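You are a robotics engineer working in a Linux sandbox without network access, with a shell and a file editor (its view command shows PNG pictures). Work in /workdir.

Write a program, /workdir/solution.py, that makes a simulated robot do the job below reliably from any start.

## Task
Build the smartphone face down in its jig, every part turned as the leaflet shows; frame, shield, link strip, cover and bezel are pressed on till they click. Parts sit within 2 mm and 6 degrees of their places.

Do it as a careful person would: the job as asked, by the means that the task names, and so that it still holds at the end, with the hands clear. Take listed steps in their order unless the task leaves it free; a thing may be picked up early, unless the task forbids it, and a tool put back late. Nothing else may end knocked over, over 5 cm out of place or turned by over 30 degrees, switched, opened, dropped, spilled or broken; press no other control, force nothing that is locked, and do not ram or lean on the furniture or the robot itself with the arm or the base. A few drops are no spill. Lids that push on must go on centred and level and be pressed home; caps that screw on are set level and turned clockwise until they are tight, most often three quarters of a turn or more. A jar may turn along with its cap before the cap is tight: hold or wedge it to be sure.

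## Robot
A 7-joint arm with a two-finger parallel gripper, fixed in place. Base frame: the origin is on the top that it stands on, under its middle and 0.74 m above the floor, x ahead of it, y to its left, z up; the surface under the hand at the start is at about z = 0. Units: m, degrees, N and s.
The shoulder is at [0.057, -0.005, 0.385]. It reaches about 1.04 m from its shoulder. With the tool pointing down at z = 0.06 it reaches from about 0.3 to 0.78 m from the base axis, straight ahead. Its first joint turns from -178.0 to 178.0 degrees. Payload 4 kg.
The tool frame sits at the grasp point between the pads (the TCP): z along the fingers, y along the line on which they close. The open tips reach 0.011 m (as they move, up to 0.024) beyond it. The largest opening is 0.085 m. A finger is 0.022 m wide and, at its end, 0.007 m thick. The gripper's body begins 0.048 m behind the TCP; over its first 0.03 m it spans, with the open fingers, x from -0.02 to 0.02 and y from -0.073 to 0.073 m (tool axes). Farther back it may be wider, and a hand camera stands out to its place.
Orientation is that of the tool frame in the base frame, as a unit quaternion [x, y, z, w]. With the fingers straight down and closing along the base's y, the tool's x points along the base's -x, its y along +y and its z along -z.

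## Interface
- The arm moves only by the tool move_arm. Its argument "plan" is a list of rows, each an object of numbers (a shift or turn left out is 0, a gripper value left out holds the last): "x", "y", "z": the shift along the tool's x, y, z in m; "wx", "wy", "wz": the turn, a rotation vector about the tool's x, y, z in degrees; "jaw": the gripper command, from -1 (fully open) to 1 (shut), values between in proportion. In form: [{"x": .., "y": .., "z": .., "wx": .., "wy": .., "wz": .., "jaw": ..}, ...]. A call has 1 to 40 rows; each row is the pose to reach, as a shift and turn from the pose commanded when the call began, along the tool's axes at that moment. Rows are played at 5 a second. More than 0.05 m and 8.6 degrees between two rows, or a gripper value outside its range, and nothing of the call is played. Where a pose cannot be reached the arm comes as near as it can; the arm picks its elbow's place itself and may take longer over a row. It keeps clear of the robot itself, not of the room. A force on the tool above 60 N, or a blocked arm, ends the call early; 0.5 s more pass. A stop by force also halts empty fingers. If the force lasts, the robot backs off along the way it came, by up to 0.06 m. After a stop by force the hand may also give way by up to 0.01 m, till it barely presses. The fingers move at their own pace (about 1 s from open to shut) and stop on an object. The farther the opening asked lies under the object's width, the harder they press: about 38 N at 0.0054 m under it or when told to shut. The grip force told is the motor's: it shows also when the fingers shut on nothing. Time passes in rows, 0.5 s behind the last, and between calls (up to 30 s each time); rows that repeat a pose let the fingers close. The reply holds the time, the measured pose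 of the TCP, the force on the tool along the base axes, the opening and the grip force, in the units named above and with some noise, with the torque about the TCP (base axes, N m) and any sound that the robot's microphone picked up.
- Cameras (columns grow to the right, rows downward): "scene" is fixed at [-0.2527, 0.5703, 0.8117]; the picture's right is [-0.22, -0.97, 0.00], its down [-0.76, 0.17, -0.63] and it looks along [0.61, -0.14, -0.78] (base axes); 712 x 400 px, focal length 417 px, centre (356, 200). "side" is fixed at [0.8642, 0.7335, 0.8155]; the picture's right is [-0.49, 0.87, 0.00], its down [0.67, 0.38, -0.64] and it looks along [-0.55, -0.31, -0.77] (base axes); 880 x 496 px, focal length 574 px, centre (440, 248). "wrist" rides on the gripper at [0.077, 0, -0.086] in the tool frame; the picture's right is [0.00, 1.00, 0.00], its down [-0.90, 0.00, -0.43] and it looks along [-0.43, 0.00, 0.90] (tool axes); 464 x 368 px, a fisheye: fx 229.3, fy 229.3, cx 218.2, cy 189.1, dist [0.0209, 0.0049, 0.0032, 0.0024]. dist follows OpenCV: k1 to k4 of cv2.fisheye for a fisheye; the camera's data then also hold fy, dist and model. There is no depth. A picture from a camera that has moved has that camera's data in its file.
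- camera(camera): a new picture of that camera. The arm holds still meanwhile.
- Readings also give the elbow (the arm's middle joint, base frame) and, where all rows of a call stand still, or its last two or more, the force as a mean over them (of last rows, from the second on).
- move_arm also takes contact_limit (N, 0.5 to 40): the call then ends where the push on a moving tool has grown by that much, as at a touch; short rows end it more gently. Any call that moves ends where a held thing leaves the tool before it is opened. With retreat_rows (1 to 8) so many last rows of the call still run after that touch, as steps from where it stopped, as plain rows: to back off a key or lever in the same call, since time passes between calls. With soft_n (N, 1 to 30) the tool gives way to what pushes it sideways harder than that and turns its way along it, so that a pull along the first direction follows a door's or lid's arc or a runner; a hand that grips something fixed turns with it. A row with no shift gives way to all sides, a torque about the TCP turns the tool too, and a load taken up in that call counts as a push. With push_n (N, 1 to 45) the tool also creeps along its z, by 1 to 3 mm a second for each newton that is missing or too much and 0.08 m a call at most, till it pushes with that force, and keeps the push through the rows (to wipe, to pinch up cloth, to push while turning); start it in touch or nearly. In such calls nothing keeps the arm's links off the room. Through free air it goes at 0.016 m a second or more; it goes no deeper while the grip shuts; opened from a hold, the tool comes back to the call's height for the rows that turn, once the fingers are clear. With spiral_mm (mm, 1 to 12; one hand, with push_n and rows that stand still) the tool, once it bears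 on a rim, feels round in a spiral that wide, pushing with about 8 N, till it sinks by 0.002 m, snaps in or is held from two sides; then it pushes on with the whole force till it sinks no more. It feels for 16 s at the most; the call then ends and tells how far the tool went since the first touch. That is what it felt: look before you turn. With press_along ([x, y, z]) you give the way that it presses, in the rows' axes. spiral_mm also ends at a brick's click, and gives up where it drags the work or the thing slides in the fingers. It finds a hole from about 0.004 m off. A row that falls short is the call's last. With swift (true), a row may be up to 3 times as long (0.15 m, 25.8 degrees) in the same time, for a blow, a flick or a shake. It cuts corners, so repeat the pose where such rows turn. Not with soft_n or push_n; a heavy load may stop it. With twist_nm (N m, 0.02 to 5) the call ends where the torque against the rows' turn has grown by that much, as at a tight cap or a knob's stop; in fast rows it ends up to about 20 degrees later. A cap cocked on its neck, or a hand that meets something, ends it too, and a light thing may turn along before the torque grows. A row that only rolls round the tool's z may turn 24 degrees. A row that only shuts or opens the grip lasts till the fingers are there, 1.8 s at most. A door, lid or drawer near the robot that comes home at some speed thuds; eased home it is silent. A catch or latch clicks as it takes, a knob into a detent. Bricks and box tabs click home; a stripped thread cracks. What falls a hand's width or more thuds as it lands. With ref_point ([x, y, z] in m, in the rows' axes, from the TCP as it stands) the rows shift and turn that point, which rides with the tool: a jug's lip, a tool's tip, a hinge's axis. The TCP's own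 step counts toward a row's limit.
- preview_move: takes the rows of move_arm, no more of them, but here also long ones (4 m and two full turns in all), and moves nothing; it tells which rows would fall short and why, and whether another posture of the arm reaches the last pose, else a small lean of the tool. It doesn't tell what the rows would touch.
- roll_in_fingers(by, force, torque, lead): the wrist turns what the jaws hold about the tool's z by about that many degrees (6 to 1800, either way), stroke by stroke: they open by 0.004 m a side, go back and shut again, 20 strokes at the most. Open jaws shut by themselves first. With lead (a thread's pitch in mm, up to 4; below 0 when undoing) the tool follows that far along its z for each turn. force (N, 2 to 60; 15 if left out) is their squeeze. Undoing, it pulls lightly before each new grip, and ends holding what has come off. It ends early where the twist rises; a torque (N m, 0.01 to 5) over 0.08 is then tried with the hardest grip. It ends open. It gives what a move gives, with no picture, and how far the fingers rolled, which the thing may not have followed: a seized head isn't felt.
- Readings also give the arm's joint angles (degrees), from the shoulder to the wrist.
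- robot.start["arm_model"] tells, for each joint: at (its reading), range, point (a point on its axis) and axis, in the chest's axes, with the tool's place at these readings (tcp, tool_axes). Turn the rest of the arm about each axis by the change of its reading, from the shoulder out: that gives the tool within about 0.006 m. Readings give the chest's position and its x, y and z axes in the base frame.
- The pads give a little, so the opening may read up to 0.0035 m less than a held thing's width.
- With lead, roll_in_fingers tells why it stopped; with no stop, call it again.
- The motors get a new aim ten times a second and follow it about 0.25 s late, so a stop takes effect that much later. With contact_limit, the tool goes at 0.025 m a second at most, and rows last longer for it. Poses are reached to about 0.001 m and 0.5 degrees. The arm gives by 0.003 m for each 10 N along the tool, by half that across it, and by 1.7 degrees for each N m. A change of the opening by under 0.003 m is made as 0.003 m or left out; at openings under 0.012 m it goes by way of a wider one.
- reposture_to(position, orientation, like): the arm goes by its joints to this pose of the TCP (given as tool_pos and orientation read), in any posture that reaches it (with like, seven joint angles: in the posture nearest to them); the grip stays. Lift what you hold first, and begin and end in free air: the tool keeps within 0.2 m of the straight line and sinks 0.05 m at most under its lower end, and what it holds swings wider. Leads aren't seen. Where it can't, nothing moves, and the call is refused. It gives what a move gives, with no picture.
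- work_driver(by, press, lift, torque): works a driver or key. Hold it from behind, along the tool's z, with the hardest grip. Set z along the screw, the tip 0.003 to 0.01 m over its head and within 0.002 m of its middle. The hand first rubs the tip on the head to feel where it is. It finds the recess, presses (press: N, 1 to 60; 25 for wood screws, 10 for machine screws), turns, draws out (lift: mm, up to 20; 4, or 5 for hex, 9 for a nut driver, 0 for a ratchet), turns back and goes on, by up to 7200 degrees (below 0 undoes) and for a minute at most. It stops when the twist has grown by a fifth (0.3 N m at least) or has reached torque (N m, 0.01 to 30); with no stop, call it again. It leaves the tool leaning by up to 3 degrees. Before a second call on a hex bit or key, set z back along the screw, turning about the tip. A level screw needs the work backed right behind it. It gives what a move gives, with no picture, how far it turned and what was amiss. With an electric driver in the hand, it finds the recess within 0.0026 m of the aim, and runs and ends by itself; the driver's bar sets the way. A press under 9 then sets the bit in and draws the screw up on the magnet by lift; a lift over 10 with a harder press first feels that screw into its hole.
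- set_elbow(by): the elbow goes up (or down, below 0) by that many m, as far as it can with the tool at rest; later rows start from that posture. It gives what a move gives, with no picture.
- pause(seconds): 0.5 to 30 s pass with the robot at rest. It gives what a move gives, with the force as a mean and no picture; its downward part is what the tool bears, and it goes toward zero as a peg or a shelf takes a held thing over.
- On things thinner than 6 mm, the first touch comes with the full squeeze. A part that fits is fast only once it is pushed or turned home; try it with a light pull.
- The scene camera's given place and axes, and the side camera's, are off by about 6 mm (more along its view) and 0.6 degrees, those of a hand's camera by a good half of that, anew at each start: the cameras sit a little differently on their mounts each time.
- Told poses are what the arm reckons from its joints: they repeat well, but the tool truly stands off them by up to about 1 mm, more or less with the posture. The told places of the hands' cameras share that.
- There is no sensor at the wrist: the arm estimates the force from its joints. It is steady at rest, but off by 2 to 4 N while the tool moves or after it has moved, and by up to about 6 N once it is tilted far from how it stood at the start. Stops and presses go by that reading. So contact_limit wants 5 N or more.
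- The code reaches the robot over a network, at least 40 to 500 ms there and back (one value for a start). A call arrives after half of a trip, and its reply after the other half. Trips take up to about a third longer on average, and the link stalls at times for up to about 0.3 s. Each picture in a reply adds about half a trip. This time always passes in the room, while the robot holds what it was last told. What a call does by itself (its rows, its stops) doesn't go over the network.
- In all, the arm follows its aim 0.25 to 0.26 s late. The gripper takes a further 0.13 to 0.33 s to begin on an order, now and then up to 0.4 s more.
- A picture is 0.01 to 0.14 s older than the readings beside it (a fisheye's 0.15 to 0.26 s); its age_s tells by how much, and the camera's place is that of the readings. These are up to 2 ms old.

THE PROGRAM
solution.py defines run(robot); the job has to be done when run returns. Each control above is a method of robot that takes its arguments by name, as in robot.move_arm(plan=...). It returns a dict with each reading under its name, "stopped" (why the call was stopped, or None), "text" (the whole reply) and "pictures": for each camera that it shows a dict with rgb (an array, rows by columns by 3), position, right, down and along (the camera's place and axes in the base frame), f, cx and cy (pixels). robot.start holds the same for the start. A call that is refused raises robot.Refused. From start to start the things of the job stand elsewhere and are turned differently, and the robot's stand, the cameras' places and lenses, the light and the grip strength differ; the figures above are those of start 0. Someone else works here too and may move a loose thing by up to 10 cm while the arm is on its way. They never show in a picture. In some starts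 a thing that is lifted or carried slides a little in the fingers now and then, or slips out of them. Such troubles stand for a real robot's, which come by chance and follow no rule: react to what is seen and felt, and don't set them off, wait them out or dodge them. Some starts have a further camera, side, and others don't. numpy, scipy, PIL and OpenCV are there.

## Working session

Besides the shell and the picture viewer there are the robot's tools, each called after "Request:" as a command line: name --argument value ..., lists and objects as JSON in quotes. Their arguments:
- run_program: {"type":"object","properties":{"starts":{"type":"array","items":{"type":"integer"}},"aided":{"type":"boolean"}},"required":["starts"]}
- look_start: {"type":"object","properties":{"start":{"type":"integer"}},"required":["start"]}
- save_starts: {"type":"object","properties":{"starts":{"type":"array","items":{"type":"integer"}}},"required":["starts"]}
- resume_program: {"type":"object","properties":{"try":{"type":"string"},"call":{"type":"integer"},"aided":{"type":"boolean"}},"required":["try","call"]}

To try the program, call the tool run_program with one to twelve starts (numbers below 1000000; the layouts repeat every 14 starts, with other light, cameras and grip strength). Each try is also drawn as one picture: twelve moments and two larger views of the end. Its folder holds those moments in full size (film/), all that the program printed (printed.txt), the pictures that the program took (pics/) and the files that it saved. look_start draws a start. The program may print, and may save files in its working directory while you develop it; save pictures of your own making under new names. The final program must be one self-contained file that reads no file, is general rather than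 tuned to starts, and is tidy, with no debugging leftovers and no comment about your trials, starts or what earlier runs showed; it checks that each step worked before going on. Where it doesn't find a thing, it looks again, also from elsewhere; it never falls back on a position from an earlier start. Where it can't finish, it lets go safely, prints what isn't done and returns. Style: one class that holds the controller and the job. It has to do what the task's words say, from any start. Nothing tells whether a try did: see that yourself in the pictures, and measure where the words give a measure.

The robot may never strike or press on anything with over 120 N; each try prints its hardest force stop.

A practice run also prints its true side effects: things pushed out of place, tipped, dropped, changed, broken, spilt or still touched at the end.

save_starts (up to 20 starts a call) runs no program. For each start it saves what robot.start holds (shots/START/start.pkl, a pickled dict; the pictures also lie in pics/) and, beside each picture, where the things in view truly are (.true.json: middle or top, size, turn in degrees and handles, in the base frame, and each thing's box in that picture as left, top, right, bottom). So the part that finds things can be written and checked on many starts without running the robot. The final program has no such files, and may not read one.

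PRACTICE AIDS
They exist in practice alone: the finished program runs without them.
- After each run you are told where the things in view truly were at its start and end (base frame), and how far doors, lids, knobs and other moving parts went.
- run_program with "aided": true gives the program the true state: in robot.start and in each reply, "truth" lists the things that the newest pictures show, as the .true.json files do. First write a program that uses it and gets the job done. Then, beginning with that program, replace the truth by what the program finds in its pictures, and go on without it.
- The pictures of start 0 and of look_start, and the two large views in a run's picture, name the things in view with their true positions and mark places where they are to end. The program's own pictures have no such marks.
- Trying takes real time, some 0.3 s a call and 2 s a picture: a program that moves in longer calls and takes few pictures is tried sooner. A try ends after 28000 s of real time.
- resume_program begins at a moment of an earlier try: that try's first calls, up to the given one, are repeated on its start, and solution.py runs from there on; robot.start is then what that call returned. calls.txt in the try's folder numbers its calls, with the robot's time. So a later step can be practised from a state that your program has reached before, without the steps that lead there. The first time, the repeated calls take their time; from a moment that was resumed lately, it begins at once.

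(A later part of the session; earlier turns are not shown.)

```bash
cd /workdir; cat src/60_job.py src/90_run.py; cat mk.py dev.py e_job.py lg.sh ed.py off2.py
```

```text
    # ------------------------------------------------------------------ carrying parts

    def take(self, name, plan, views):
        """Grips a part as planned and lifts it."""
        self.log('PLAN', name, fmt(self.poses[name]), 'hold', fmt(plan['hold'] @ FACE_DOWN), *(f'{k} {plan[k]:.4f}' for k in ('cost', 'width', 'bite')))
        width, planned = plan['width'], self.poses[name]
        self.open_to(width + PLAY)
        self.travel(planned @ plan['hold'])
        view = self.picture()
        if self.colour_score(name, planned, [view], self.occluders(name, planned)) < .5 * self.colour_score(name, planned, views, self.occluders(name, planned)):
            raise Trouble(f'the {name} is no longer where it was')
        pose, share = self.fit(name, planned, [view], (4, 4, .02, .05, .05, 4), (6, 4, 3, 2, 2), self.occluders(name, planned))
        self.log('last look', fmt(np.linalg.inv(planned) @ pose), share)
        self.place(name, pose)
        if share < .3 or np.linalg.norm((pose - planned)[:3, 3]) > 3 * MM:
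            raise Trouble(f'the {name} is no longer where it was')
        tool = pose @ plan['hold']
        self.glide(self.shifted(tool, .008 * pose[:3, 2]), step=.012)
        self.glide(tool, step=2 * MM, rest=3, contact_limit=7)
        if not self.reply['stopped']:
            self.settle(tool, .5 * MM, 1)
        self.log('at grip', fmt(np.linalg.inv(tool) @ self.tool))
        self.failed_holds.append((name, plan['hold']))
        squeeze = np.clip(1.5 * plan['bite'], 2.7 * MM, 3.5 * MM)
        self.open_to(width - squeeze)
        if self.reply['gripper_force'] < 5:
            self.open_to(width + RELEASE)
            self.open_to(width - squeeze - MM)
        self.log('closed', fmt(np.linalg.inv(tool) @ self.tool), self.width, self.reply['gripper_force'], self.force)
        if abs(self.width - width) > 2 * MM or self.reply['gripper_force'] < 2.5:
            self.open_to(width + PLAY)
            raise Trouble(f'the fingers missed the {name}')
        self.held, self.held_width = name, self.width
        self.grip = self.squared(np.linalg.inv(self.tool) @ pose)
        self.glide(self.shifted(self.aim, (0, 0, .008)), step=.003)
        self.rise()
        self.failed_holds.pop()

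    def squared(self, grip):
        """A part's pose in the hand once the pads have centred it and laid its sides flat against them."""
        middle = self.pose((0, 0, self.models[self.held]['shape'][0, 5] / 2))
        grip = grip @ middle
        axis = grip[:3, np.argmax(abs(grip[1, :2]))]
        grip[:3, :3] = self.pose(turn=np.cross(axis * np.sign(axis[1]), (0, 1, 0)))[:3, :3] @ grip[:3, :3]
        grip[1, 3] = 0
        return grip @ np.linalg.inv(middle)

    def track_held(self, view):
        """Corrects the held part's pose in the hand from a picture, also after it has slid or swung in the fingers."""
        name = self.held
        crosswise = abs(self.grip[1, 0]) > .7
        spread = (.4, 3, .3, 3, .5, 1) if crosswise else (3, .4, .3, .5, 3, 1)
        tip = self.pose((0, 0, self.tip_reach(self.width)))
        fits = []
        for swing, slide in itertools.product((0, -10, 10), (0, -4, 4)):
            start = self.tool @ tip @ self.pose((slide * MM, 0, 0), (0, swing * DEG, 0)) @ np.linalg.inv(tip) @ self.grip
            riders = [self.boxes_of(other, start @ np.linalg.inv(self.poses[name]) @ self.poses[other])
                      for other in self.fitted if self.rests_on(other, name)]
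            pose, share = self.fit(name, start, [view], spread, (5, 4, 3, 2, 2), riders)
            fits.append((share * self.colour_score(name, pose, [view], riders) * (.8 if swing or slide else 1), pose))
            if fits[0][0] > .45:
                break
        rating, pose = max(fits, key=lambda entry: entry[0])
        self.log('   grip', fmt(np.linalg.inv(self.poses[name]) @ pose), round(rating, 2), len(fits))
        if rating > .15:
            self.grip = np.linalg.inv(self.tool) @ pose
            self.place(name, pose)
        return rating > .15

    def rub(self, centre, radius):
        """Moves the tool once round a small level circle and back to its centre."""
        angles = np.linspace(0, 2.25 * np.pi, 10)
        self.follow([self.shifted(centre, (radius * np.cos(angle), radius * np.sin(angle), 0)) for angle in angles] + [centre] * 2)

    def set_in(self, name):
        """Carries the held part to its seat, lines it up by sight, lowers it and lets go."""
        rim = -self.headroom(self.underside(name, self.seat_of(name), 2 * MM), name).min()
        self.travel(self.seat_of(name) @ np.linalg.inv(self.grip))
        for height in (rim + .003, rim + .0015):
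            view = self.picture()
            if not self.track_held(view):
                raise Trouble(f'the {name} does not show in the fingers')
            if self.track_phone([view]) < .3:
                self.find_phone()
                self.travel(self.seat_of(name) @ np.linalg.inv(self.grip))
                self.track_phone([self.picture()])
            tool = self.seat_of(name) @ np.linalg.inv(self.grip)
            drop = max(0, -self.headroom(self.apply(tool, self.finger_points(self.width, RELEASE)), name).min())
            if drop > 4 * MM:
                raise Trouble(f'the {name} has shifted in the fingers')
            self.glide(self.shifted(tool, (0, 0, max(height, drop + MM))), step=.008, rest=2)
        floor = max(drop, HOVER if name in CLICKING else 0)
        self.log('above', 'rim', round(rim / MM, 1), 'drop', round(drop / MM, 1), fmt(np.linalg.inv(self.seat_of(name)) @ self.poses[name]))
        self.settle(self.shifted(tool, (0, 0, max(rim, floor) + .6 * MM)), .3 * MM, 4)
        for radius in (1.1 * MM, 1.8 * MM, 2.5 * MM, None):
            self.glide(self.shifted(self.aim, (0, 0, tool[2, 3] + floor - .8 * MM - self.aim[2, 3])), step=.7 * MM, rest=3, contact_limit=6)
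            self.log('down', fmt(np.linalg.inv(self.seat_of(name)) @ self.poses[name]), self.force)
            if radius is None or rim < floor + MM or self.tool[2, 3] < tool[2, 3] + floor + min(1.3 * MM, (rim - floor) / 2):
                break
            self.rub(self.shifted(tool, (0, 0, self.tool[2, 3] - 1.2 * MM - tool[2, 3])), radius)
            self.glide(self.shifted(self.tool, (0, 0, -.5 * MM)))
        self.release()
        self.place(name, self.seat_of(name))

    def release(self):
        self.held = None
        self.open_to(self.held_width + RELEASE)
        self.glide(self.shifted(self.aim, (0, 0, .008)), step=.003)
        self.rise()

    def set_down(self, spot=None):
        """Puts the held part down gently, on a spot or else right where it is."""
        name = self.held
        if spot is not None:
            self.travel(spot @ np.linalg.inv(self.grip))
            self.track_held(self.picture())
            self.glide(self.lifted(spot @ np.linalg.inv(self.grip)))
        points = np.r_[self.underside(name, self.poses[name]), self.apply(self.tool, self.finger_points(self.width, RELEASE))]
        fall = self.headroom(points, name).min()
        self.glide(self.shifted(self.aim, (0, 0, min(0, .005 - fall))), step=.008)
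        self.glide(self.shifted(self.aim, (0, 0, -.001 - min(fall, .005))), step=MM, rest=2, contact_limit=6)
        self.release()

    def let_go(self):
        """Leaves the hand empty and raised."""
        if self.held:
            name = self.held
            for spot in self.free_spots(name):
                if self.held and self.reaches(spot @ np.linalg.inv(self.grip)):
                    with contextlib.suppress(Trouble):
                        self.set_down(spot)
        with contextlib.suppress(Trouble):
            if self.held:
                self.set_down()
        with contextlib.suppress(Trouble):
            self.rise()

    # ------------------------------------------------------------------ pushing parts

    def touch_pose(self, name, opening, move):
        """A pose of the tool with its tips on the middle of a part's top, from which it can make a move."""
        pose, model = self.poses[name], self.models[name]
        height = model['shape'][self.top_plate(model, np.zeros((1, 2)))[0], 5] if name == 'cover' else model['size'][2]
        top = self.pose(self.apply(pose, np.array([0, 0, height])), (0, 0, self.yaw_of(pose)))
        turns = np.arange(0, 360, 15 if opening else 90) * DEG
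        options = []
        for turn, pitch in itertools.product(turns, np.array([0, -10, 10, -20, 20, -30, 30, -40, 40, -50, 50]) * DEG):
            tool = top @ self.hold_pose(opening, turn, 0, pitch)
            crowding = max(0, MM - self.headroom(self.apply(tool, self.finger_points(opening, 0)), name).min())
            stretch = max(np.linalg.norm(self.wrist_of(end)) for end in (tool, move @ tool))
            options.append((3 * abs(pitch) + 500 * crowding + 60 * max(0, stretch - .7) + .1 * abs(self.spin_of(tool) - self.joints[6]), tool))
        for _, tool in sorted(options, key=lambda option: option[0]):
            if all(self.reaches(end) for end in (tool, self.lifted(tool), move @ tool)):
                return tool
        raise OutOfReach(f'the {name} is out of reach')

    def slide(self, name, goal, wiggle=0.0):
        """Slides a part toward a pose with the finger tips resting on its top."""
        pose = self.poses[name]
        shift = (goal - pose)[:3, 3] * (1, 1, 0)
        turn = self.yaw_of(goal @ np.linalg.inv(pose))
        moves = [self.pose(pose[:3, 3] + share * shift, (0, 0, share * turn)) @ self.pose(-pose[:3, 3])
                 for share in np.linspace(0, 1.2, 4 + int(max(np.linalg.norm(shift) / (2 * MM), abs(turn) / (2 * DEG))))[:40]]
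        opening = max(0, min(.04, self.models[name]['size'][:2].min() - .026))
        self.open_to(opening)
        tool = self.touch_pose(name, opening, moves[-1])
        self.log('SLIDE', name, np.round(shift / MM, 1), round(turn / DEG), fmt(tool @ FACE_DOWN))
        self.travel(tool)
        self.glide(self.shifted(tool, (0, 0, .005)), step=.008)
        self.glide(self.shifted(tool, (0, 0, -.005)), step=.5 * MM, contact_limit=5)
        tool = self.shifted(tool, (0, 0, self.tool[2, 3] - 1.5 * MM - tool[2, 3]))
        self.follow([move @ tool for move in moves])
        self.log('slid', fmt(np.linalg.inv(self.aim) @ self.tool), self.force)
        if wiggle:
            self.rub(self.aim, wiggle)
        self.glide(self.shifted(self.aim, (0, 0, .008)), step=.003)
        self.rise()
        self.place(name, moves[int(.7 * len(moves))] @ pose)

    def press(self, name, force):
        """Presses on the middle of a part with the shut fingers."""
        self.open_to(0)
        tool = self.touch_pose(name, 0, np.eye(4))
        self.travel(tool)
        self.glide(self.shifted(tool, (0, 0, .004)), step=.008)
        self.glide(self.shifted(tool, (0, 0, -.004 - force / 2000)), step=.6 * MM, contact_limit=force)
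        self.log('pressed', name, fmt(np.linalg.inv(tool) @ self.tool), self.force)
        self.glide(self.shifted(self.aim, (0, 0, .008)), step=.002)
        self.rise()

    def press_strip(self, force):
        """Presses on the link strip with one finger while the other, on the shield, keeps the main board from tipping."""
        ends = self.apply(self.poses['main board'], np.array([(-10, 6, 7.5), (-3, -41, 7.5)]) * MM)
        way = ends[1] - ends[0]
        opening = np.linalg.norm(way) - .007
        self.open_to(opening)
        tools = [self.pose(ends.mean(0), (0, 0, np.arctan2(way[1], way[0]))) @ self.hold_pose(opening, turn) for turn in (-np.pi / 2, np.pi / 2)]
        tool = min(tools, key=lambda tool: abs(self.spin_of(tool)) + 10 * (not self.reaches(tool)))
        self.travel(tool)
        self.glide(self.shifted(tool, (0, 0, .003)), step=.008, rest=2)
        snaps, drift = self.snaps, np.zeros(3)
        for depth in np.arange(0, 40, 2) * MM:
            self.glide(self.shifted(tool, drift - (0, 0, depth)), step=1.5 * MM, rest=3)
            error = (tool - self.tool)[:3, 3]
            drift += np.clip(.5 * error * (1, 1, 0), -MM, MM)
            if self.snaps > snaps or self.force[2] > force or error[2] > .009 or self.reply['stopped']:
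                break
        self.log('pressed strip', round(depth / MM), np.round(error / MM, 1), self.force, self.snaps - snaps)
        self.glide(self.shifted(tool, (0, 0, .004)), step=3 * MM)
        self.rise()

    # ------------------------------------------------------------------ the job

    def move_aside(self, name, views, detour):
        """Moves a part to a free stand, or slides it to where it is easier to pick up."""
        if detour and self.awkwardness(name, self.poses[name]) < AWKWARD + 3:
            goal = None
        else:
            goal = self.plan_shove(name)
        if goal is not None:
            self.slide(name, goal)
        elif detour:
            self.take(name, detour[2], views)
            self.set_down(detour[1])
        else:
            raise Trouble(f'the fingers find no room at the {name}')

    def bring(self, name, views):
        """Sets a part on its seat, or else does one thing that makes way for that."""
        for other in self.lying_on(name):
            views = self.locate(other)
            if other in self.lying_on(name):
                return self.move_aside(other, views, self.plan_detour(other))
            return None
        plan = self.plan_grip(name, self.poses[name], self.seat_of(name))
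        if not plan or plan['cost'] > AWKWARD:
            detour = self.plan_detour(name)
            self.log('awkward', plan and plan['cost'], detour and detour[0])
            if not plan or self.awkwardness(name, self.poses[name]) > AWKWARD + 3 and self.plan_shove(name) is not None:
                return self.move_aside(name, views, detour)
        self.take(name, plan, views)
        return self.set_in(name)

    def install(self, name):
        """Works on a part till it is seen on its seat and, if it is one that clicks, has been heard to."""
        snaps, presses, nudges = self.snaps, 0, 0
        for _ in range(14):
            try:
                self.open_to(.085)
                views = self.locate(name)
                if self.distance_to_seat(name, self.poses[name]) > .006:
                    self.bring(name, views)
                    continue
                aside, turned, raised = self.misfit(name, views)
                waiting = name in CLICKING and self.snaps == snaps
                slack = 1 + nudges / 3
                if aside > 1.1 * MM * slack or turned > 3 * DEG * slack or raised > 1.3 * MM * slack + HOVER * waiting:
                    self.log('NUDGE', name)
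                    nudges += 1
                    if (turned > 15 * DEG or self.seats[name][0] == 'main board') and self.plan_grip(name, self.poses[name], self.seat_of(name)):
                        self.bring(name, views)
                    else:
                        self.slide(name, self.seat_of(name), 1.2 * MM)
                elif waiting and presses < 3:
                    presses += 1
                    if name == 'link strip':
                        self.press_strip(43 + 3 * presses)
                    else:
                        self.press(name, 25 + 5 * presses)
                else:
                    if waiting:
                        print(f'no click was heard from the {name}')
                    return
            except Trouble as trouble:
                print(f'{trouble}; trying again')
                self.let_go()
        raise Trouble(f'the {name} could not be put in its place')

    def prepare(self):
        """Gets to know the bench."""
        for attempt in range(3):
            try:
                self.calibrate(self.find_jig())
                break
            except Trouble:
                if attempt == 2:
                    raise
        self.survey()
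        self.find_leaflet()
        self.find_trays()
        self.take_stock()

    def build(self):
        """Does the whole job, and leaves the hand empty and clear of it."""
        try:
            self.prepare()
            for name, base, place in STEPS:
                self.log('=====', name)
                self.seats[name] = base, place
                self.fitted.discard(name)
                self.install(name)
                self.fitted.add(name)
            print('the phone is built')
        except Trouble as trouble:
            print(f'{trouble}; not done: {", ".join(name for name in PARTS if name not in self.fitted)}')
        self.let_go()
        with contextlib.suppress(Trouble):
            self.open_to(.085)
            self.glide(self.shifted(self.aim, (0, 0, max(0, .12 - self.lowest(self.aim)))))


def run(robot):
    PhoneBuilder(robot).build()
"""mk.py [exp.py [checkpoint.pkl]] : builds solution.py"""
import sys,glob,base64,zlib
s=''.join(open(f).read() for f in sorted(glob.glob('src/*.py')))
if len(sys.argv)>1:
    state=repr(base64.b64encode(zlib.compress(open(sys.argv[2],'rb').read())).decode()) if len(sys.argv)>2 else 'None'
    s+=open('dev.py').read()+f'\nSTATE={state}\n'+open(sys.argv[1]).read()
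else:
    s=''.join(l for l in s.splitlines(True) if not l.strip().startswith('self.log('))
open('solution.py','w').write(s)
compile(s,'solution.py','exec')

import pickle, time, base64, zlib, traceback
def fmt(T): return f"{np.round(T[:3,3]*1e3,2).tolist()} {Rotation.from_matrix(T[:3,:3]).as_euler('ZYX',degrees=True).round(1).tolist()}"
class Dev(PhoneBuilder):
    calls = 0
    npic = 0
    def log(self, *a):
        with open('log.txt', 'a') as f: print(f"[{self.calls} t{self.reply['t']}]", *a, file=f)
    def command(self, control, **k):
        try: super().command(control, **k)
        except OutOfReach as e: self.log('  refused', e, k.get('position'), np.round(k.get('like', 0))); raise
        self.calls += 1
        r = self.reply
        extra = [l for l in r['text'].split('\n') if l.split(':')[0] not in KNOWN]
        with open('trace.txt', 'a') as f:
            print(self.calls, r['t'], control, len(k.get('plan', ())), {a: b for a, b in k.items() if a not in ('plan', 'position', 'orientation', 'like')}, fmt(self.tool @ FACE_DOWN), 'w', r['width'], r['gripper_force'], 'F', self.force.tolist(), 'q', r['joint angles'], r['stopped'], extra, file=f)
        if r['stopped'] or extra: self.log('  !', control, r['stopped'], extra)
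    def view_of(self, picture, hand=None):
        v = super().view_of(picture, hand); self.calls += 1; self.npic += 1
        v['id'] = self.calls
        pickle.dump(dict(picture=picture, tool=self.tool, width=self.width, hand=hand is not None, mount=self.mount, poses=dict(self.poses), held=self.held, grip=self.grip, fitted=set(self.fitted), seats=dict(self.seats)), open(f'v{self.calls:04d}.pkl', 'wb'))
        return v
    def fit(self, name, pose, views, spread, *a, **k):
        T, s = super().fit(name, pose, views, spread, *a, **k)
        if not getattr(self, 'quiet', 0): self.log('  fit', name, [v['id'] for v in views], spread, fmt(T), round(s, 2), ('mount ' + fmt(self.mount)) if k.get('calibrate') else '')
        return T, s
    def reaches(self, tool):
        r = super().reaches(tool)
        if next(self.postures(tool), None) is not None and np.linalg.norm(tool[:2, 3]) <= .42: self.calls += 1
        return r
    def install(self, name):
        self.command('pause', seconds=.5); self.checkpoint(name)
        return super().install(name)
    def prepare(self):
        self.quiet = 1; super().prepare(); self.quiet = 0
    def let_go(self):
        import sys
        self.log('TROUBLE', sys.exc_info()[1]); super().let_go()
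    def checkpoint(self, tag):
        st = {k: v for k, v in self.__dict__.items() if k not in ('robot', 'models', 'reply') and not callable(v)}
        pickle.dump(st, open(f'ck_{self.calls:04d}_{tag}.pkl'.replace(' ', '_'), 'wb'))
    @classmethod
    def make(cls, robot, state):
        if state is None: return cls(robot)
        self = cls.__new__(cls); self.robot = robot
        self.models = {name: self.build_model(plates) for name, plates in MODELS.items()}
        self.__dict__.update(pickle.loads(zlib.decompress(base64.b64decode(state))))
        if 'tool_pos' in robot.start: self.note(robot.start)
        if not hasattr(self, 'aim'): self.aim = self.tool
        return self
KNOWN = {'stops so far','t','tool_pos','orientation','force','mean force','moment','width','gripper_force','joint angles','elbow',"joints allow a turn about the tool's z of",'chest position','chest axes'}
def tr(b,*keys):
    r=b.robot.camera(camera='wrist'); b.calls+=1
    T=r.get('truth') or []
    if isinstance(T,dict): T=T.get('things',T)
    for t in T:
        if any(k in t['name'] for k in keys): b.log('   TRUE',{k:v for k,v in t.items() if k not in('box','size')})
def run(robot):
    b=Dev.make(robot,STATE)
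    try:
        if STATE is not None:
            global STEPS
            i=next(i for i,s in enumerate(STEPS) if s[0] not in b.fitted and b.seats[s[0]]==s[1:]); STEPS=STEPS[i:]; b.prepare=lambda:None
        b.build()
    except Exception: print(traceback.format_exc()[-700:])
#!/bin/bash
# lg.sh run start : short log
d=$(ls -d runs/$(printf %03d $1)_start$2); grep -v '  fit ' $d/log.txt | sed 's/np.float64//g; s/np.int64//g; s/array//g; s/  */ /g; s/, /,/g; s/stopped in row \([0-9]*\): the force on the tool changed[^[]*/row\1 /; s/ t[0-9.]*\]/]/' | grep -v '! move_arm row[0-9]* \[\]' | cut -c1-${W:-170}
def sub(f,a,b):
    f='src/'+f; s=open(f).read(); assert s.count(a)==1,(f,a,s.count(a)); open(f,'w').write(s.replace(a,b))
def between(f,a,b,new):
    f='src/'+f; s=open(f).read(); i=s.index(a); j=s.index(b,i) if b else len(s); open(f,'w').write(s[:i]+new+s[j:])
import pickle,glob,json,numpy as np,cv2,time,sys,os
os.chdir('/workdir')
exec(compile(''.join(open(f).read() for f in sorted(glob.glob('src/*.py'))),'src','exec'))
from viz import save,grid
from truth import truth
class R0:
    class Refused(Exception): pass
    def preview_move(s,plan): return dict(text='every row is in reach')
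    def __init__(s,n=0): s.start=pickle.load(open(f'shots/{n}/start.pkl','rb'))
PhoneBuilder.log=lambda self,*a: print(*a)
def new(n=0): return PhoneBuilder(R0(n))
def ck(run,tag):
    b=new(); b.__dict__.update(pickle.load(open(sorted(glob.glob(f'{rd(run)}/ck_*{tag}*.pkl'))[0],'rb'))); return b
def rd(run): return sorted(glob.glob(f"runs/{run[0]:03d}_start{run[1]}" if isinstance(run,tuple) else f"runs/{int(run):03d}_*"))[0]
def raw(run,i): return pickle.load(open(f'{rd(run)}/v{i:04d}.pkl','rb'))
def ids(run): return [int(f[-8:-4]) for f in sorted(glob.glob(f'{rd(run)}/v*.pkl'))]
def lv(b,run,i,state=False):
    o=raw(run,i)
    if state: b.mount,b.poses,b.held,b.grip,b.fitted=o['mount'],dict(o['poses']),o['held'],o['grip'],set(o.get('fitted',o.get('done',()))); b.seats.update(o.get('seats',{})); b.tool=o['tool']; b.width=o['width']
    v=b.view_of(o['picture'],b.hand_boxes(o['tool'],o['width']) if o['hand'] else None); v['id']=i; v['tool']=o['tool']
    return v
def fmt(T): return f"{np.round(T[:3,3]*1e3,2).tolist()} {Rotation.from_matrix(T[:3,:3]).as_euler('ZYX',degrees=True).round(1).tolist()}"
def draw(b,name,T,v,scale=4,pad=14,bodies=()):
    pts,g,f,w,t=b.match_edges(name,T,v,2,bodies)
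    allp=b.project(v,b.apply(T,b.models[name]['points']))[0]
    lo=np.maximum(allp.min(0)-pad,0).astype(int); hi=np.minimum(allp.max(0)+pad,v['rgb'].shape[1::-1]).astype(int)
    if (hi<=lo).any(): return np.zeros((10,10,3),np.uint8)
    if scale>20: scale=scale/(hi-lo).max()
    im=cv2.resize(v['rgb'][lo[1]:hi[1],lo[0]:hi[0]],None,fx=scale,fy=scale,interpolation=cv2.INTER_CUBIC)
    for u,ff,ww in zip(b.project(v,pts)[0],f,w):
        c=(0,255,0) if abs(ff)<.8 and ww>.1 else (255,0,255)
        cv2.circle(im,tuple(np.round(((u-lo+.5)*scale-.5)*16).astype(int)),14,c,-1,cv2.LINE_AA,4)
    return im
```

View /workdir/start0/pics/000_side.png

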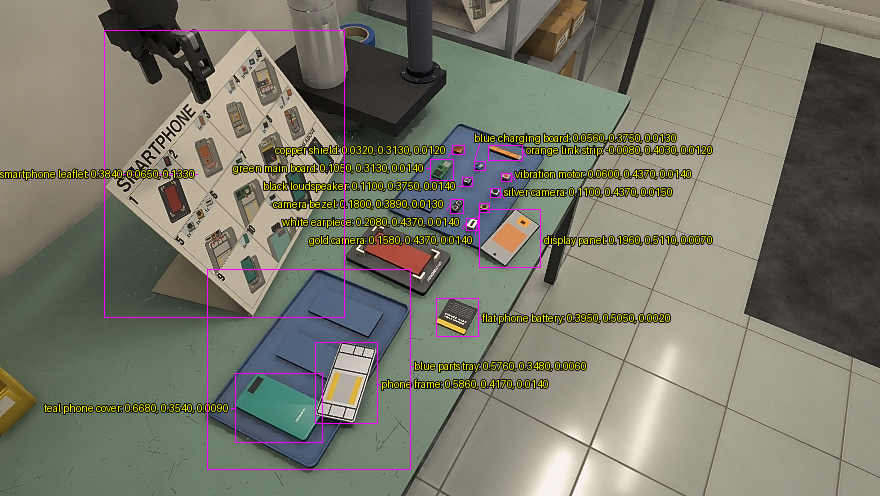

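```bash
cd /workdir; cat truth.py; cat sh.py; ls runs/033_start0 | grep -v '^v' | head -50; ./lg.sh 33 0 | wc; nproc; free -g
```

```text
import json,glob,numpy as np
NAMES={'phone jig':'jig','display panel':'display','phone frame':'frame','teal phone cover':'cover','copper shield':'shield','black loudspeaker':'loudspeaker','blue charging board':'charging board','vibration motor':'motor','green main board':'main board','white earpiece':'earpiece','gold camera':'gold camera','silver camera':'silver camera','flat phone battery':'battery','orange link strip':'link strip','camera bezel':'bezel','smartphone leaflet':'leaflet'}
def truth(s):
    out={}
    for f in glob.glob(f'shots/{s}/pics/*.true.json'):
        for t in json.load(open(f))['things']:
            n=NAMES.get(t['name'],t['name'])
            if 'tray' in n: n='small tray' if t['size'][1]>0.2 else 'large tray'
            out[n]=t
    return out
if __name__=='__main__':
  for s in range(14):
    T=truth(s); print('---',s,[n for n in T if n not in NAMES.values()])
    for n in ('jig','leaflet','small tray','large tray','display','frame','cover','battery','shield','bezel','link strip','main board'):
        if n in T:
            t=T[n]; c=t['centre']; r=np.hypot(c[0]-.06,c[1]); az=np.degrees(np.arctan2(c[1],c[0]-.06))
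            print(f"{n[:5]}({c[0]:.3f},{c[1]:.3f},{c[2]*1e3:.0f}) y{t['yaw']:.0f} t{t['tilt']} r{r:.2f} a{az:.0f}",end=' | ')
    print()
"""sh.py run ids... : raw wrist pictures side by side"""
from off2 import *
run=sys.argv[1]; run=tuple(map(int,run.split(':'))) if ':' in run else int(run)
ims=[]
for i in map(int,sys.argv[2:]):
    im=cv2.resize(raw(run,i)['picture']['rgb'],None,fx=1.4,fy=1.4,interpolation=cv2.INTER_CUBIC); cv2.putText(im,str(i),(5,25),0,.8,(255,255,0),2); ims.append(im)
save('tmp/a.png',grid(ims,min(3,len(ims))))
calls.txt
ck_0053_display.pkl
ck_0130_frame.pkl
ck_0182_motor.pkl
film
film.png
log.txt
pics
printed.txt
solution.py
trace.txt
   1108   19936  169943
2
               total        used        free      shared  buff/cache   available
Mem:               3           0           3           0           0           3
Swap:              0           0           0
```

```bash
cd /workdir; for d in runs/033_*; do echo $d $(stat -c '%y' $d/v0001.pkl $d/v000[0-9].pkl 2>/dev/null| head -1 | cut -c12-19) $(stat -c '%y' $d/log.txt | cut -c12-19) $(wc -l < $d/calls.txt) $(ls $d/v*.pkl | wc -l); tail -2 $d/calls.txt | cut -c1-100; cat $d/printed.txt | sort | uniq -c | sort -rn | head -12; done
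```

```text
runs/033_start0 01:55:00 03:08:37 2008 458
2007 2406.8 s move_arm
2008 2408.1 s move_arm
     13 looking for the motor
     11 the motor is nowhere to be seen; trying again
      2 the motor does not show in the fingers; trying again
      2 the display slipped out of the fingers; trying again
      1 the motor could not be put in its place; not done: motor, charging board, loudspeaker, silver camera, gold camera, earpiece, battery, main board, shield, link strip, cover, bezel
runs/033_start12 01:55:38 02:21:48 865 144
864 1279.9 s move_arm
865 1281.3 s move_arm
      1 the phone is built
runs/033_start5 01:55:03 03:55:04 1249 253
1248 2071.2 s move_arm
1249 2072.4 s move_arm
     10 the fingers find no room at the cover; trying again
      3 the fingers find no room at the earpiece; trying again
      2 looking for the earpiece
      1 the main board is nowhere to be seen; trying again
      1 the earpiece slipped out of the fingers; trying again
      1 the display slipped out of the fingers; trying again
      1 the cover could not be put in its place; not done: cover, bezel
      1 the battery slipped out of the fingers; trying again
      1 looking for the main board
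      1 looking for the battery
runs/033_start6 01:55:39 02:29:29 1166 187
1165 1609.2 s move_arm
1166 1610.5 s move_arm
      5 the motor does not show in the fingers; trying again
      1 the phone is built
      1 the motor slipped out of the fingers; trying again
      1 the charging board slipped out of the fingers; trying again
      1 the charging board has shifted in the fingers; trying again
      1 looking for the motor
      1 looking for the charging board
runs/033_start8 01:55:01 02:51:39 2726 216
2725 2249.1 s move_arm
2726 2250.4 s move_arm
      2 looking for the main board
      1 the phone is built
      1 the main board is nowhere to be seen; trying again
runs/033_start9 01:55:00 02:34:15 1441 222
1440 1738.3 s move_arm
1441 1739.4 s move_arm
      9 the silver camera does not show in the fingers; trying again
      1 the phone is built
      1 the bezel is nowhere to be seen; trying again
      1 the arm finds no way there; trying again
      1 looking for the bezel
```

```bash
cd /workdir; W=150 ./lg.sh 33 0 | head -70
```

```text
[30] ! move_arm row20 ["stopped in row 20: the force on the tool changed by as much as was asked; the commanded pose now lies on the row's line,as far
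[46] refused reposture_to was refused: it found no way there; nothing moved [-0.09819431107949614,0.39445735819463307,0.1821661226590779] [ 112. 33. 0
[46] refused reposture_to was refused: it found no way there; nothing moved [-0.09819431107949614,0.39445735819463307,0.1821661226590779] [ 100. 35. -
[46] refused reposture_to was refused: it found no way there; nothing moved [-0.09819431107949614,0.39445735819463307,0.1821661226590779] [ 124. 33. 1
[47] refused reposture_to was refused: it found no way there; nothing moved [-0.09833725202094583,0.3941508203564701,0.1821661226590779] [ 112. 33. 0.
[52] ===== display
[66] RATING display 0.85 [213.61,536.08,-0.02] [-92.5,0.0,0.0]
[66] PLAN display [213.6,536.08,-0.01] [-92.5,0.0,0.0] hold [0.0,0.0,18.82] [-90.0,0.0,0.0] cost 2.9110 width 0.0600 bite 0.0007
[71] last look [-0.25,0.05,-0.0] [0.0,0.0,0.0] 0.688733308339975
[74] at grip [-0.04,0.12,-0.69] [0.1,-0.3,0.4]
[75] closed [-0.04,0.12,-0.99] [0.1,-0.3,0.4] 0.0597 10.4 [-1.27 -1.03 -0.15]
[75] TROUBLE the display slipped out of the fingers
[83] RATING display 0.89 [214.13,537.94,-0.19] [-92.6,0.0,-0.0]
[83] PLAN display [214.08,537.94,-0.02] [-92.6,0.0,-0.0] hold [0.0,0.0,18.83] [90.0,0.0,0.0] cost 2.9673 width 0.0600 bite 0.0007
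[87] last look [0.19,-0.14,-0.0] [0.0,0.0,-0.0] 0.9612037068983588
[89] at grip [-0.04,0.16,-0.19] [-0.0,-0.0,0.0]
[90] closed [-0.04,0.16,-0.39] [-0.0,-0.0,0.0] 0.06 14.2 [ 0.08 0.51 -0.55]
[90] TROUBLE the display slipped out of the fingers
[98] RATING display 0.88 [214.21,540.46,-0.29] [-92.4,0.0,-0.0]
[98] PLAN display [214.14,540.46,-0.03] [-92.4,0.0,-0.0] hold [-0.0,-1.89,20.58] [90.0,10.0,0.0] cost 3.9421 width 0.0600 bite 0.0006
[102] last look [0.1,0.22,-0.0] [0.0,0.0,-0.0] 0.9206318128077758
[104] at grip [-0.26,0.09,0.21] [-0.0,-0.2,0.0]
[105] closed [-0.12,-0.01,-0.58] [-0.0,-0.2,-0.1] 0.06 14.3 [-1.16 1.05 0.8 ]
[110] grip [0.47,0.27,-0.26] [0.0,0.1,-0.3] 0.68 1
[113] grip [0.05,-0.02,-0.11] [-0.0,0.1,-0.1] 0.64 1
[114] above rim 6.0 drop 0.0 [0.48,0.38,7.45] [0.2,0.2,-0.3]
[119] down [0.39,0.14,-0.34] [-0.1,0.1,-0.1] [ 0.76 0.82 -0.12]
[129] RATING display 0.75 [339.97,356.08,20.18] [-179.9,-0.0,-0.0]
[129] MISFIT display [0.17,0.02,0.2] [0.1,-0.3,-0.5] rise 0.91
[129] ===== frame
[137] RATING frame 0.72 [585.77,417.85,11.59] [108.0,0.9,-2.3]
[137] PLAN frame [585.77,417.85,12.51] [108.0,0.9,-2.3] hold [0.0,0.0,17.82] [90.0,0.0,0.0] cost 1.9157 width 0.0600 bite 0.0012
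[141] last look [0.18,-0.2,-0.01] [-0.0,0.0,0.0] 0.7710285674665881
[143] at grip [-0.44,-0.11,0.09] [0.1,-0.1,-0.3]
[144] closed [-0.43,-0.1,-0.11] [0.1,-0.1,-0.3] 0.06 14.2 [ 0.54 -0.07 -1.86]
[149] grip [0.34,0.12,-0.75] [0.0,-0.3,1.0] 0.67 1
[152] grip [0.29,-0.28,-0.29] [-0.0,-0.2,-0.1] 0.69 1
[153] above rim 3.5 drop 0.3 [0.3,0.08,4.89] [-0.1,0.0,-0.1]
[158] down [0.4,0.28,1.09] [-0.1,0.0,-0.1] [ 0.15 -0.19 -1.59]
[168] RATING frame 0.78 [339.54,355.89,23.64] [-180.0,0.0,-0.1]
[168] MISFIT frame [-0.24,0.39,-0.09] [0.0,-0.2,-0.5] rise 0.54
[172] ! move_arm row37 ['heard: snap',"stopped in row 37: the force on the tool changed by as much as was asked; the commanded pose now lies on the ro
[172] pressed frame [0.15,0.77,2.53] [-0.1,0.2,0.2] [-0.7 1.1 1.6]
[181] RATING frame 0.7 [339.57,355.35,22.72] [-179.9,0.0,-0.0]
[181] MISFIT frame [-0.25,0.83,-1.18] [0.1,-0.3,-0.5] rise -0.43
[181] ===== motor
[191] RATING motor 0.86 [59.54,437.68,10.8] [-179.8,0.0,0.0]
[191] PLAN motor [59.53,437.73,10.96] [-179.8,0.0,0.0] hold [0.0,0.0,26.59] [90.0,0.0,0.0] cost 1.0705 width 0.0127 bite 0.0012
[196] last look [-0.05,-0.22,-0.0] [-0.0,0.0,0.0] 0.9375274140429056
[198] at grip [0.04,0.22,-0.15] [0.0,-0.2,0.0]
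[199] closed [0.04,0.22,-0.25] [0.0,-0.1,-0.1] 0.0128 13.3 [ 0.42 -0.04 -0.71]
[204] grip [0.28,0.28,-0.0] [-0.0,-0.0,-0.3] 0.09 9
[204] TROUBLE the motor does not show in the fingers
[211] RATING motor 0.0 [462.88,395.43,5.13] [92.8,0.0,0.0]
[223] RATING motor 0.11 [451.84,420.0,3.66] [-145.5,1.3,3.3]
[230] RATING motor 0.0 [61.97,437.56,-0.4] [178.4,7.6,14.8]
[244] refused reposture_to was refused: it found no way there; nothing moved [-0.10187598241073477,0.3943404385749718,0.1820504761843741] [112. 33. 0.
[253] RATING motor 0.1 [451.57,419.88,3.75] [-145.9,-1.7,2.8]
[260] RATING motor 0.0 [54.44,432.26,16.87] [-178.6,-0.0,-0.0]
[266] RATING motor 0.95 [211.87,437.89,10.55] [-179.9,-0.1,-1.9]
[284] awkward 10.645474432314378 11.73636291591704
[285] SLIDE motor [ 3.6 -4.2 0. ] -30 [211.89,437.7,40.38] [0.1,0.0,0.0]
[289] ! move_arm row17 ["stopped in row 17: the force on the tool changed by as much as was asked; the commanded pose now lies on the row's line,as fa
[290] slid [1.18,0.45,-1.3] [-0.2,0.3,0.3] [0.6 0.2 2.8]
[299] RATING motor 0.1 [213.56,431.63,11.48] [140.1,-1.0,16.6]
[312] RATING motor 0.0 [64.75,436.46,1.16] [-177.9,-39.8,5.4]
[319] RATING motor 0.02 [329.6,296.59,9.15] [-178.8,-0.0,-0.0]
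[333] refused reposture_to was refused: it found no way there; nothing moved [-0.10201892335218446,0.3946469764131348,0.1820504761843741] [112. 33. 0.
[342] RATING motor 0.11 [451.39,419.56,3.69] [-146.2,-4.1,4.3]
[349] RATING motor 0.0 [54.0,432.97,16.36] [-177.9,-6.2,-6.9]
```

```bash
cd /workdir; awk '$1>=196 && $1<=212' runs/033_start0/trace.txt | cut -c1-230; sed -n 200,215p runs/033_start0/calls.txt; grep -n 'slip' runs/033_start*/log.txt | cut -c1-150
```

```text
197 296.6 move_arm 3 {} [59.5, 438.2, 45.3] [-89.8, -0.2, -0.0] w 0.0209 0.1 F [0.4, -0.1, -1.1] q [90.0, 51.1, 0.1, 108.2, -0.2, 20.8, 0.3] None []
198 298.8 move_arm 8 {'contact_limit': 7} [59.8, 438.0, 37.7] [-89.8, -0.2, -0.0] w 0.0209 0.2 F [0.37, -0.05, -0.78] q [90.0, 52.1, 0.1, 108.1, -0.2, 19.9, 0.3] None []
199 300.5 move_arm 1 {} [59.8, 438.0, 37.8] [-89.8, -0.1, 0.1] w 0.0128 13.3 F [0.42, -0.04, -0.71] q [90.0, 52.1, 0.1, 108.1, -0.2, 19.9, 0.3] None []
200 301.7 move_arm 3 {} [59.5, 438.1, 46.3] [-89.8, -0.0, 0.0] w 0.0128 13.3 F [-0.3, 0.0, -1.8] q [90.0, 51.0, 0.1, 108.3, -0.1, 20.8, 0.3] None []
201 302.9 move_arm 3 {} [59.6, 437.3, 74.7] [-89.8, -0.0, 0.0] w 0.0128 13.2 F [-1.0, -0.3, -0.8] q [89.9, 47.1, 0.0, 108.6, 0.0, 24.3, 0.1] None []
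202 305.4 reposture_to 0 {} [320.1, 407.0, 75.2] [-89.8, 0.4, -0.2] w 0.0128 13.3 F [0.3, -0.3, -0.7] q [56.3, 50.0, -1.1, 99.4, 0.6, 30.4, 32.7] None []
203 306.4 pause 0 {'seconds': 0.5} [320.0, 407.0, 75.0] [-89.8, 0.4, -0.2] w 0.0128 13.8 F [0.31, -0.32, -0.85] q [56.4, 50.0, -1.0, 99.4, 0.7, 30.4, 32.6] None []
205 310.6 move_arm 1 {} [483.8, 389.7, 73.0] [-87.2, -0.2, -0.3] w 0.0847 0.0 F [0.02, -0.27, -1.75] q [42.7, 58.1, 0.5, 77.5, -0.7, 44.6, 50.8] None []
206 314.0 reposture_to 0 {} [451.3, 348.4, 59.0] [-90.0, 0.1, 0.1] w 0.0847 0.1 F [-0.1, -1.0, -2.0] q [42.0, 54.9, 0.7, 90.4, -1.0, 34.6, 49.3] None []
207 315.1 pause 0 {'seconds': 0.5} [451.3, 348.5, 58.6] [-89.8, -0.0, 0.0] w 0.0847 0.0 F [0.06, -0.91, -1.84] q [42.0, 54.9, 0.7, 90.3, -1.0, 34.8, 49.3] None []
209 316.7 reposture_to 0 {} [527.2, 348.4, 58.9] [-90.0, 0.0, -0.2] w 0.0847 0.0 F [0.8, -0.4, -0.7] q [36.5, 60.1, -0.1, 75.9, 0.1, 44.0, 53.4] None []
210 317.8 pause 0 {'seconds': 0.5} [527.0, 348.3, 58.7] [-90.0, -0.0, 0.0] w 0.0847 0.1 F [0.87, -0.3, -0.58] q [36.6, 60.0, 0.0, 76.1, 0.1, 43.8, 53.4] None []
212 319.7 reposture_to 0 {} [435.7, 377.6, 175.0] [-80.0, 0.1, -0.1] w 0.0847 0.0 F [-0.9, -1.2, -0.2] q [45.8, 43.9, 1.4, 86.3, -1.4, 49.6, 56.1] None []
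200 298.8 s move_arm
201 300.5 s move_arm
202 301.7 s move_arm
203 302.9 s move_arm
204 305.4 s reposture_to
205 306.4 s pause
206 306.6 s camera
207 308.6 s reposture_to
208 310.6 s move_arm
209 314.0 s reposture_to
210 315.1 s pause
211 315.2 s camera
212 316.7 s reposture_to
213 317.8 s pause
214 317.9 s camera
215 319.7 s reposture_to
runs/033_start0/log.txt:21:[75 t125.6] TROUBLE the display slipped out of the fingers
runs/033_start0/log.txt:33:[90 t153.3] TROUBLE the display slipped out of the fingers
runs/033_start5/log.txt:35:[105 t207.1] TROUBLE the display slipped out of the fingers
runs/033_start5/log.txt:346:[406 t598.6] TROUBLE the earpiece slipped out of the fingers
runs/033_start5/log.txt:476:[606 t1130.5] TROUBLE the battery slipped out of the fingers
runs/033_start6/log.txt:273:[333 t482.3] TROUBLE the motor slipped out of the fingers
runs/033_start6/log.txt:330:[416 t600.5] TROUBLE the charging board slipped out of the fingers
```

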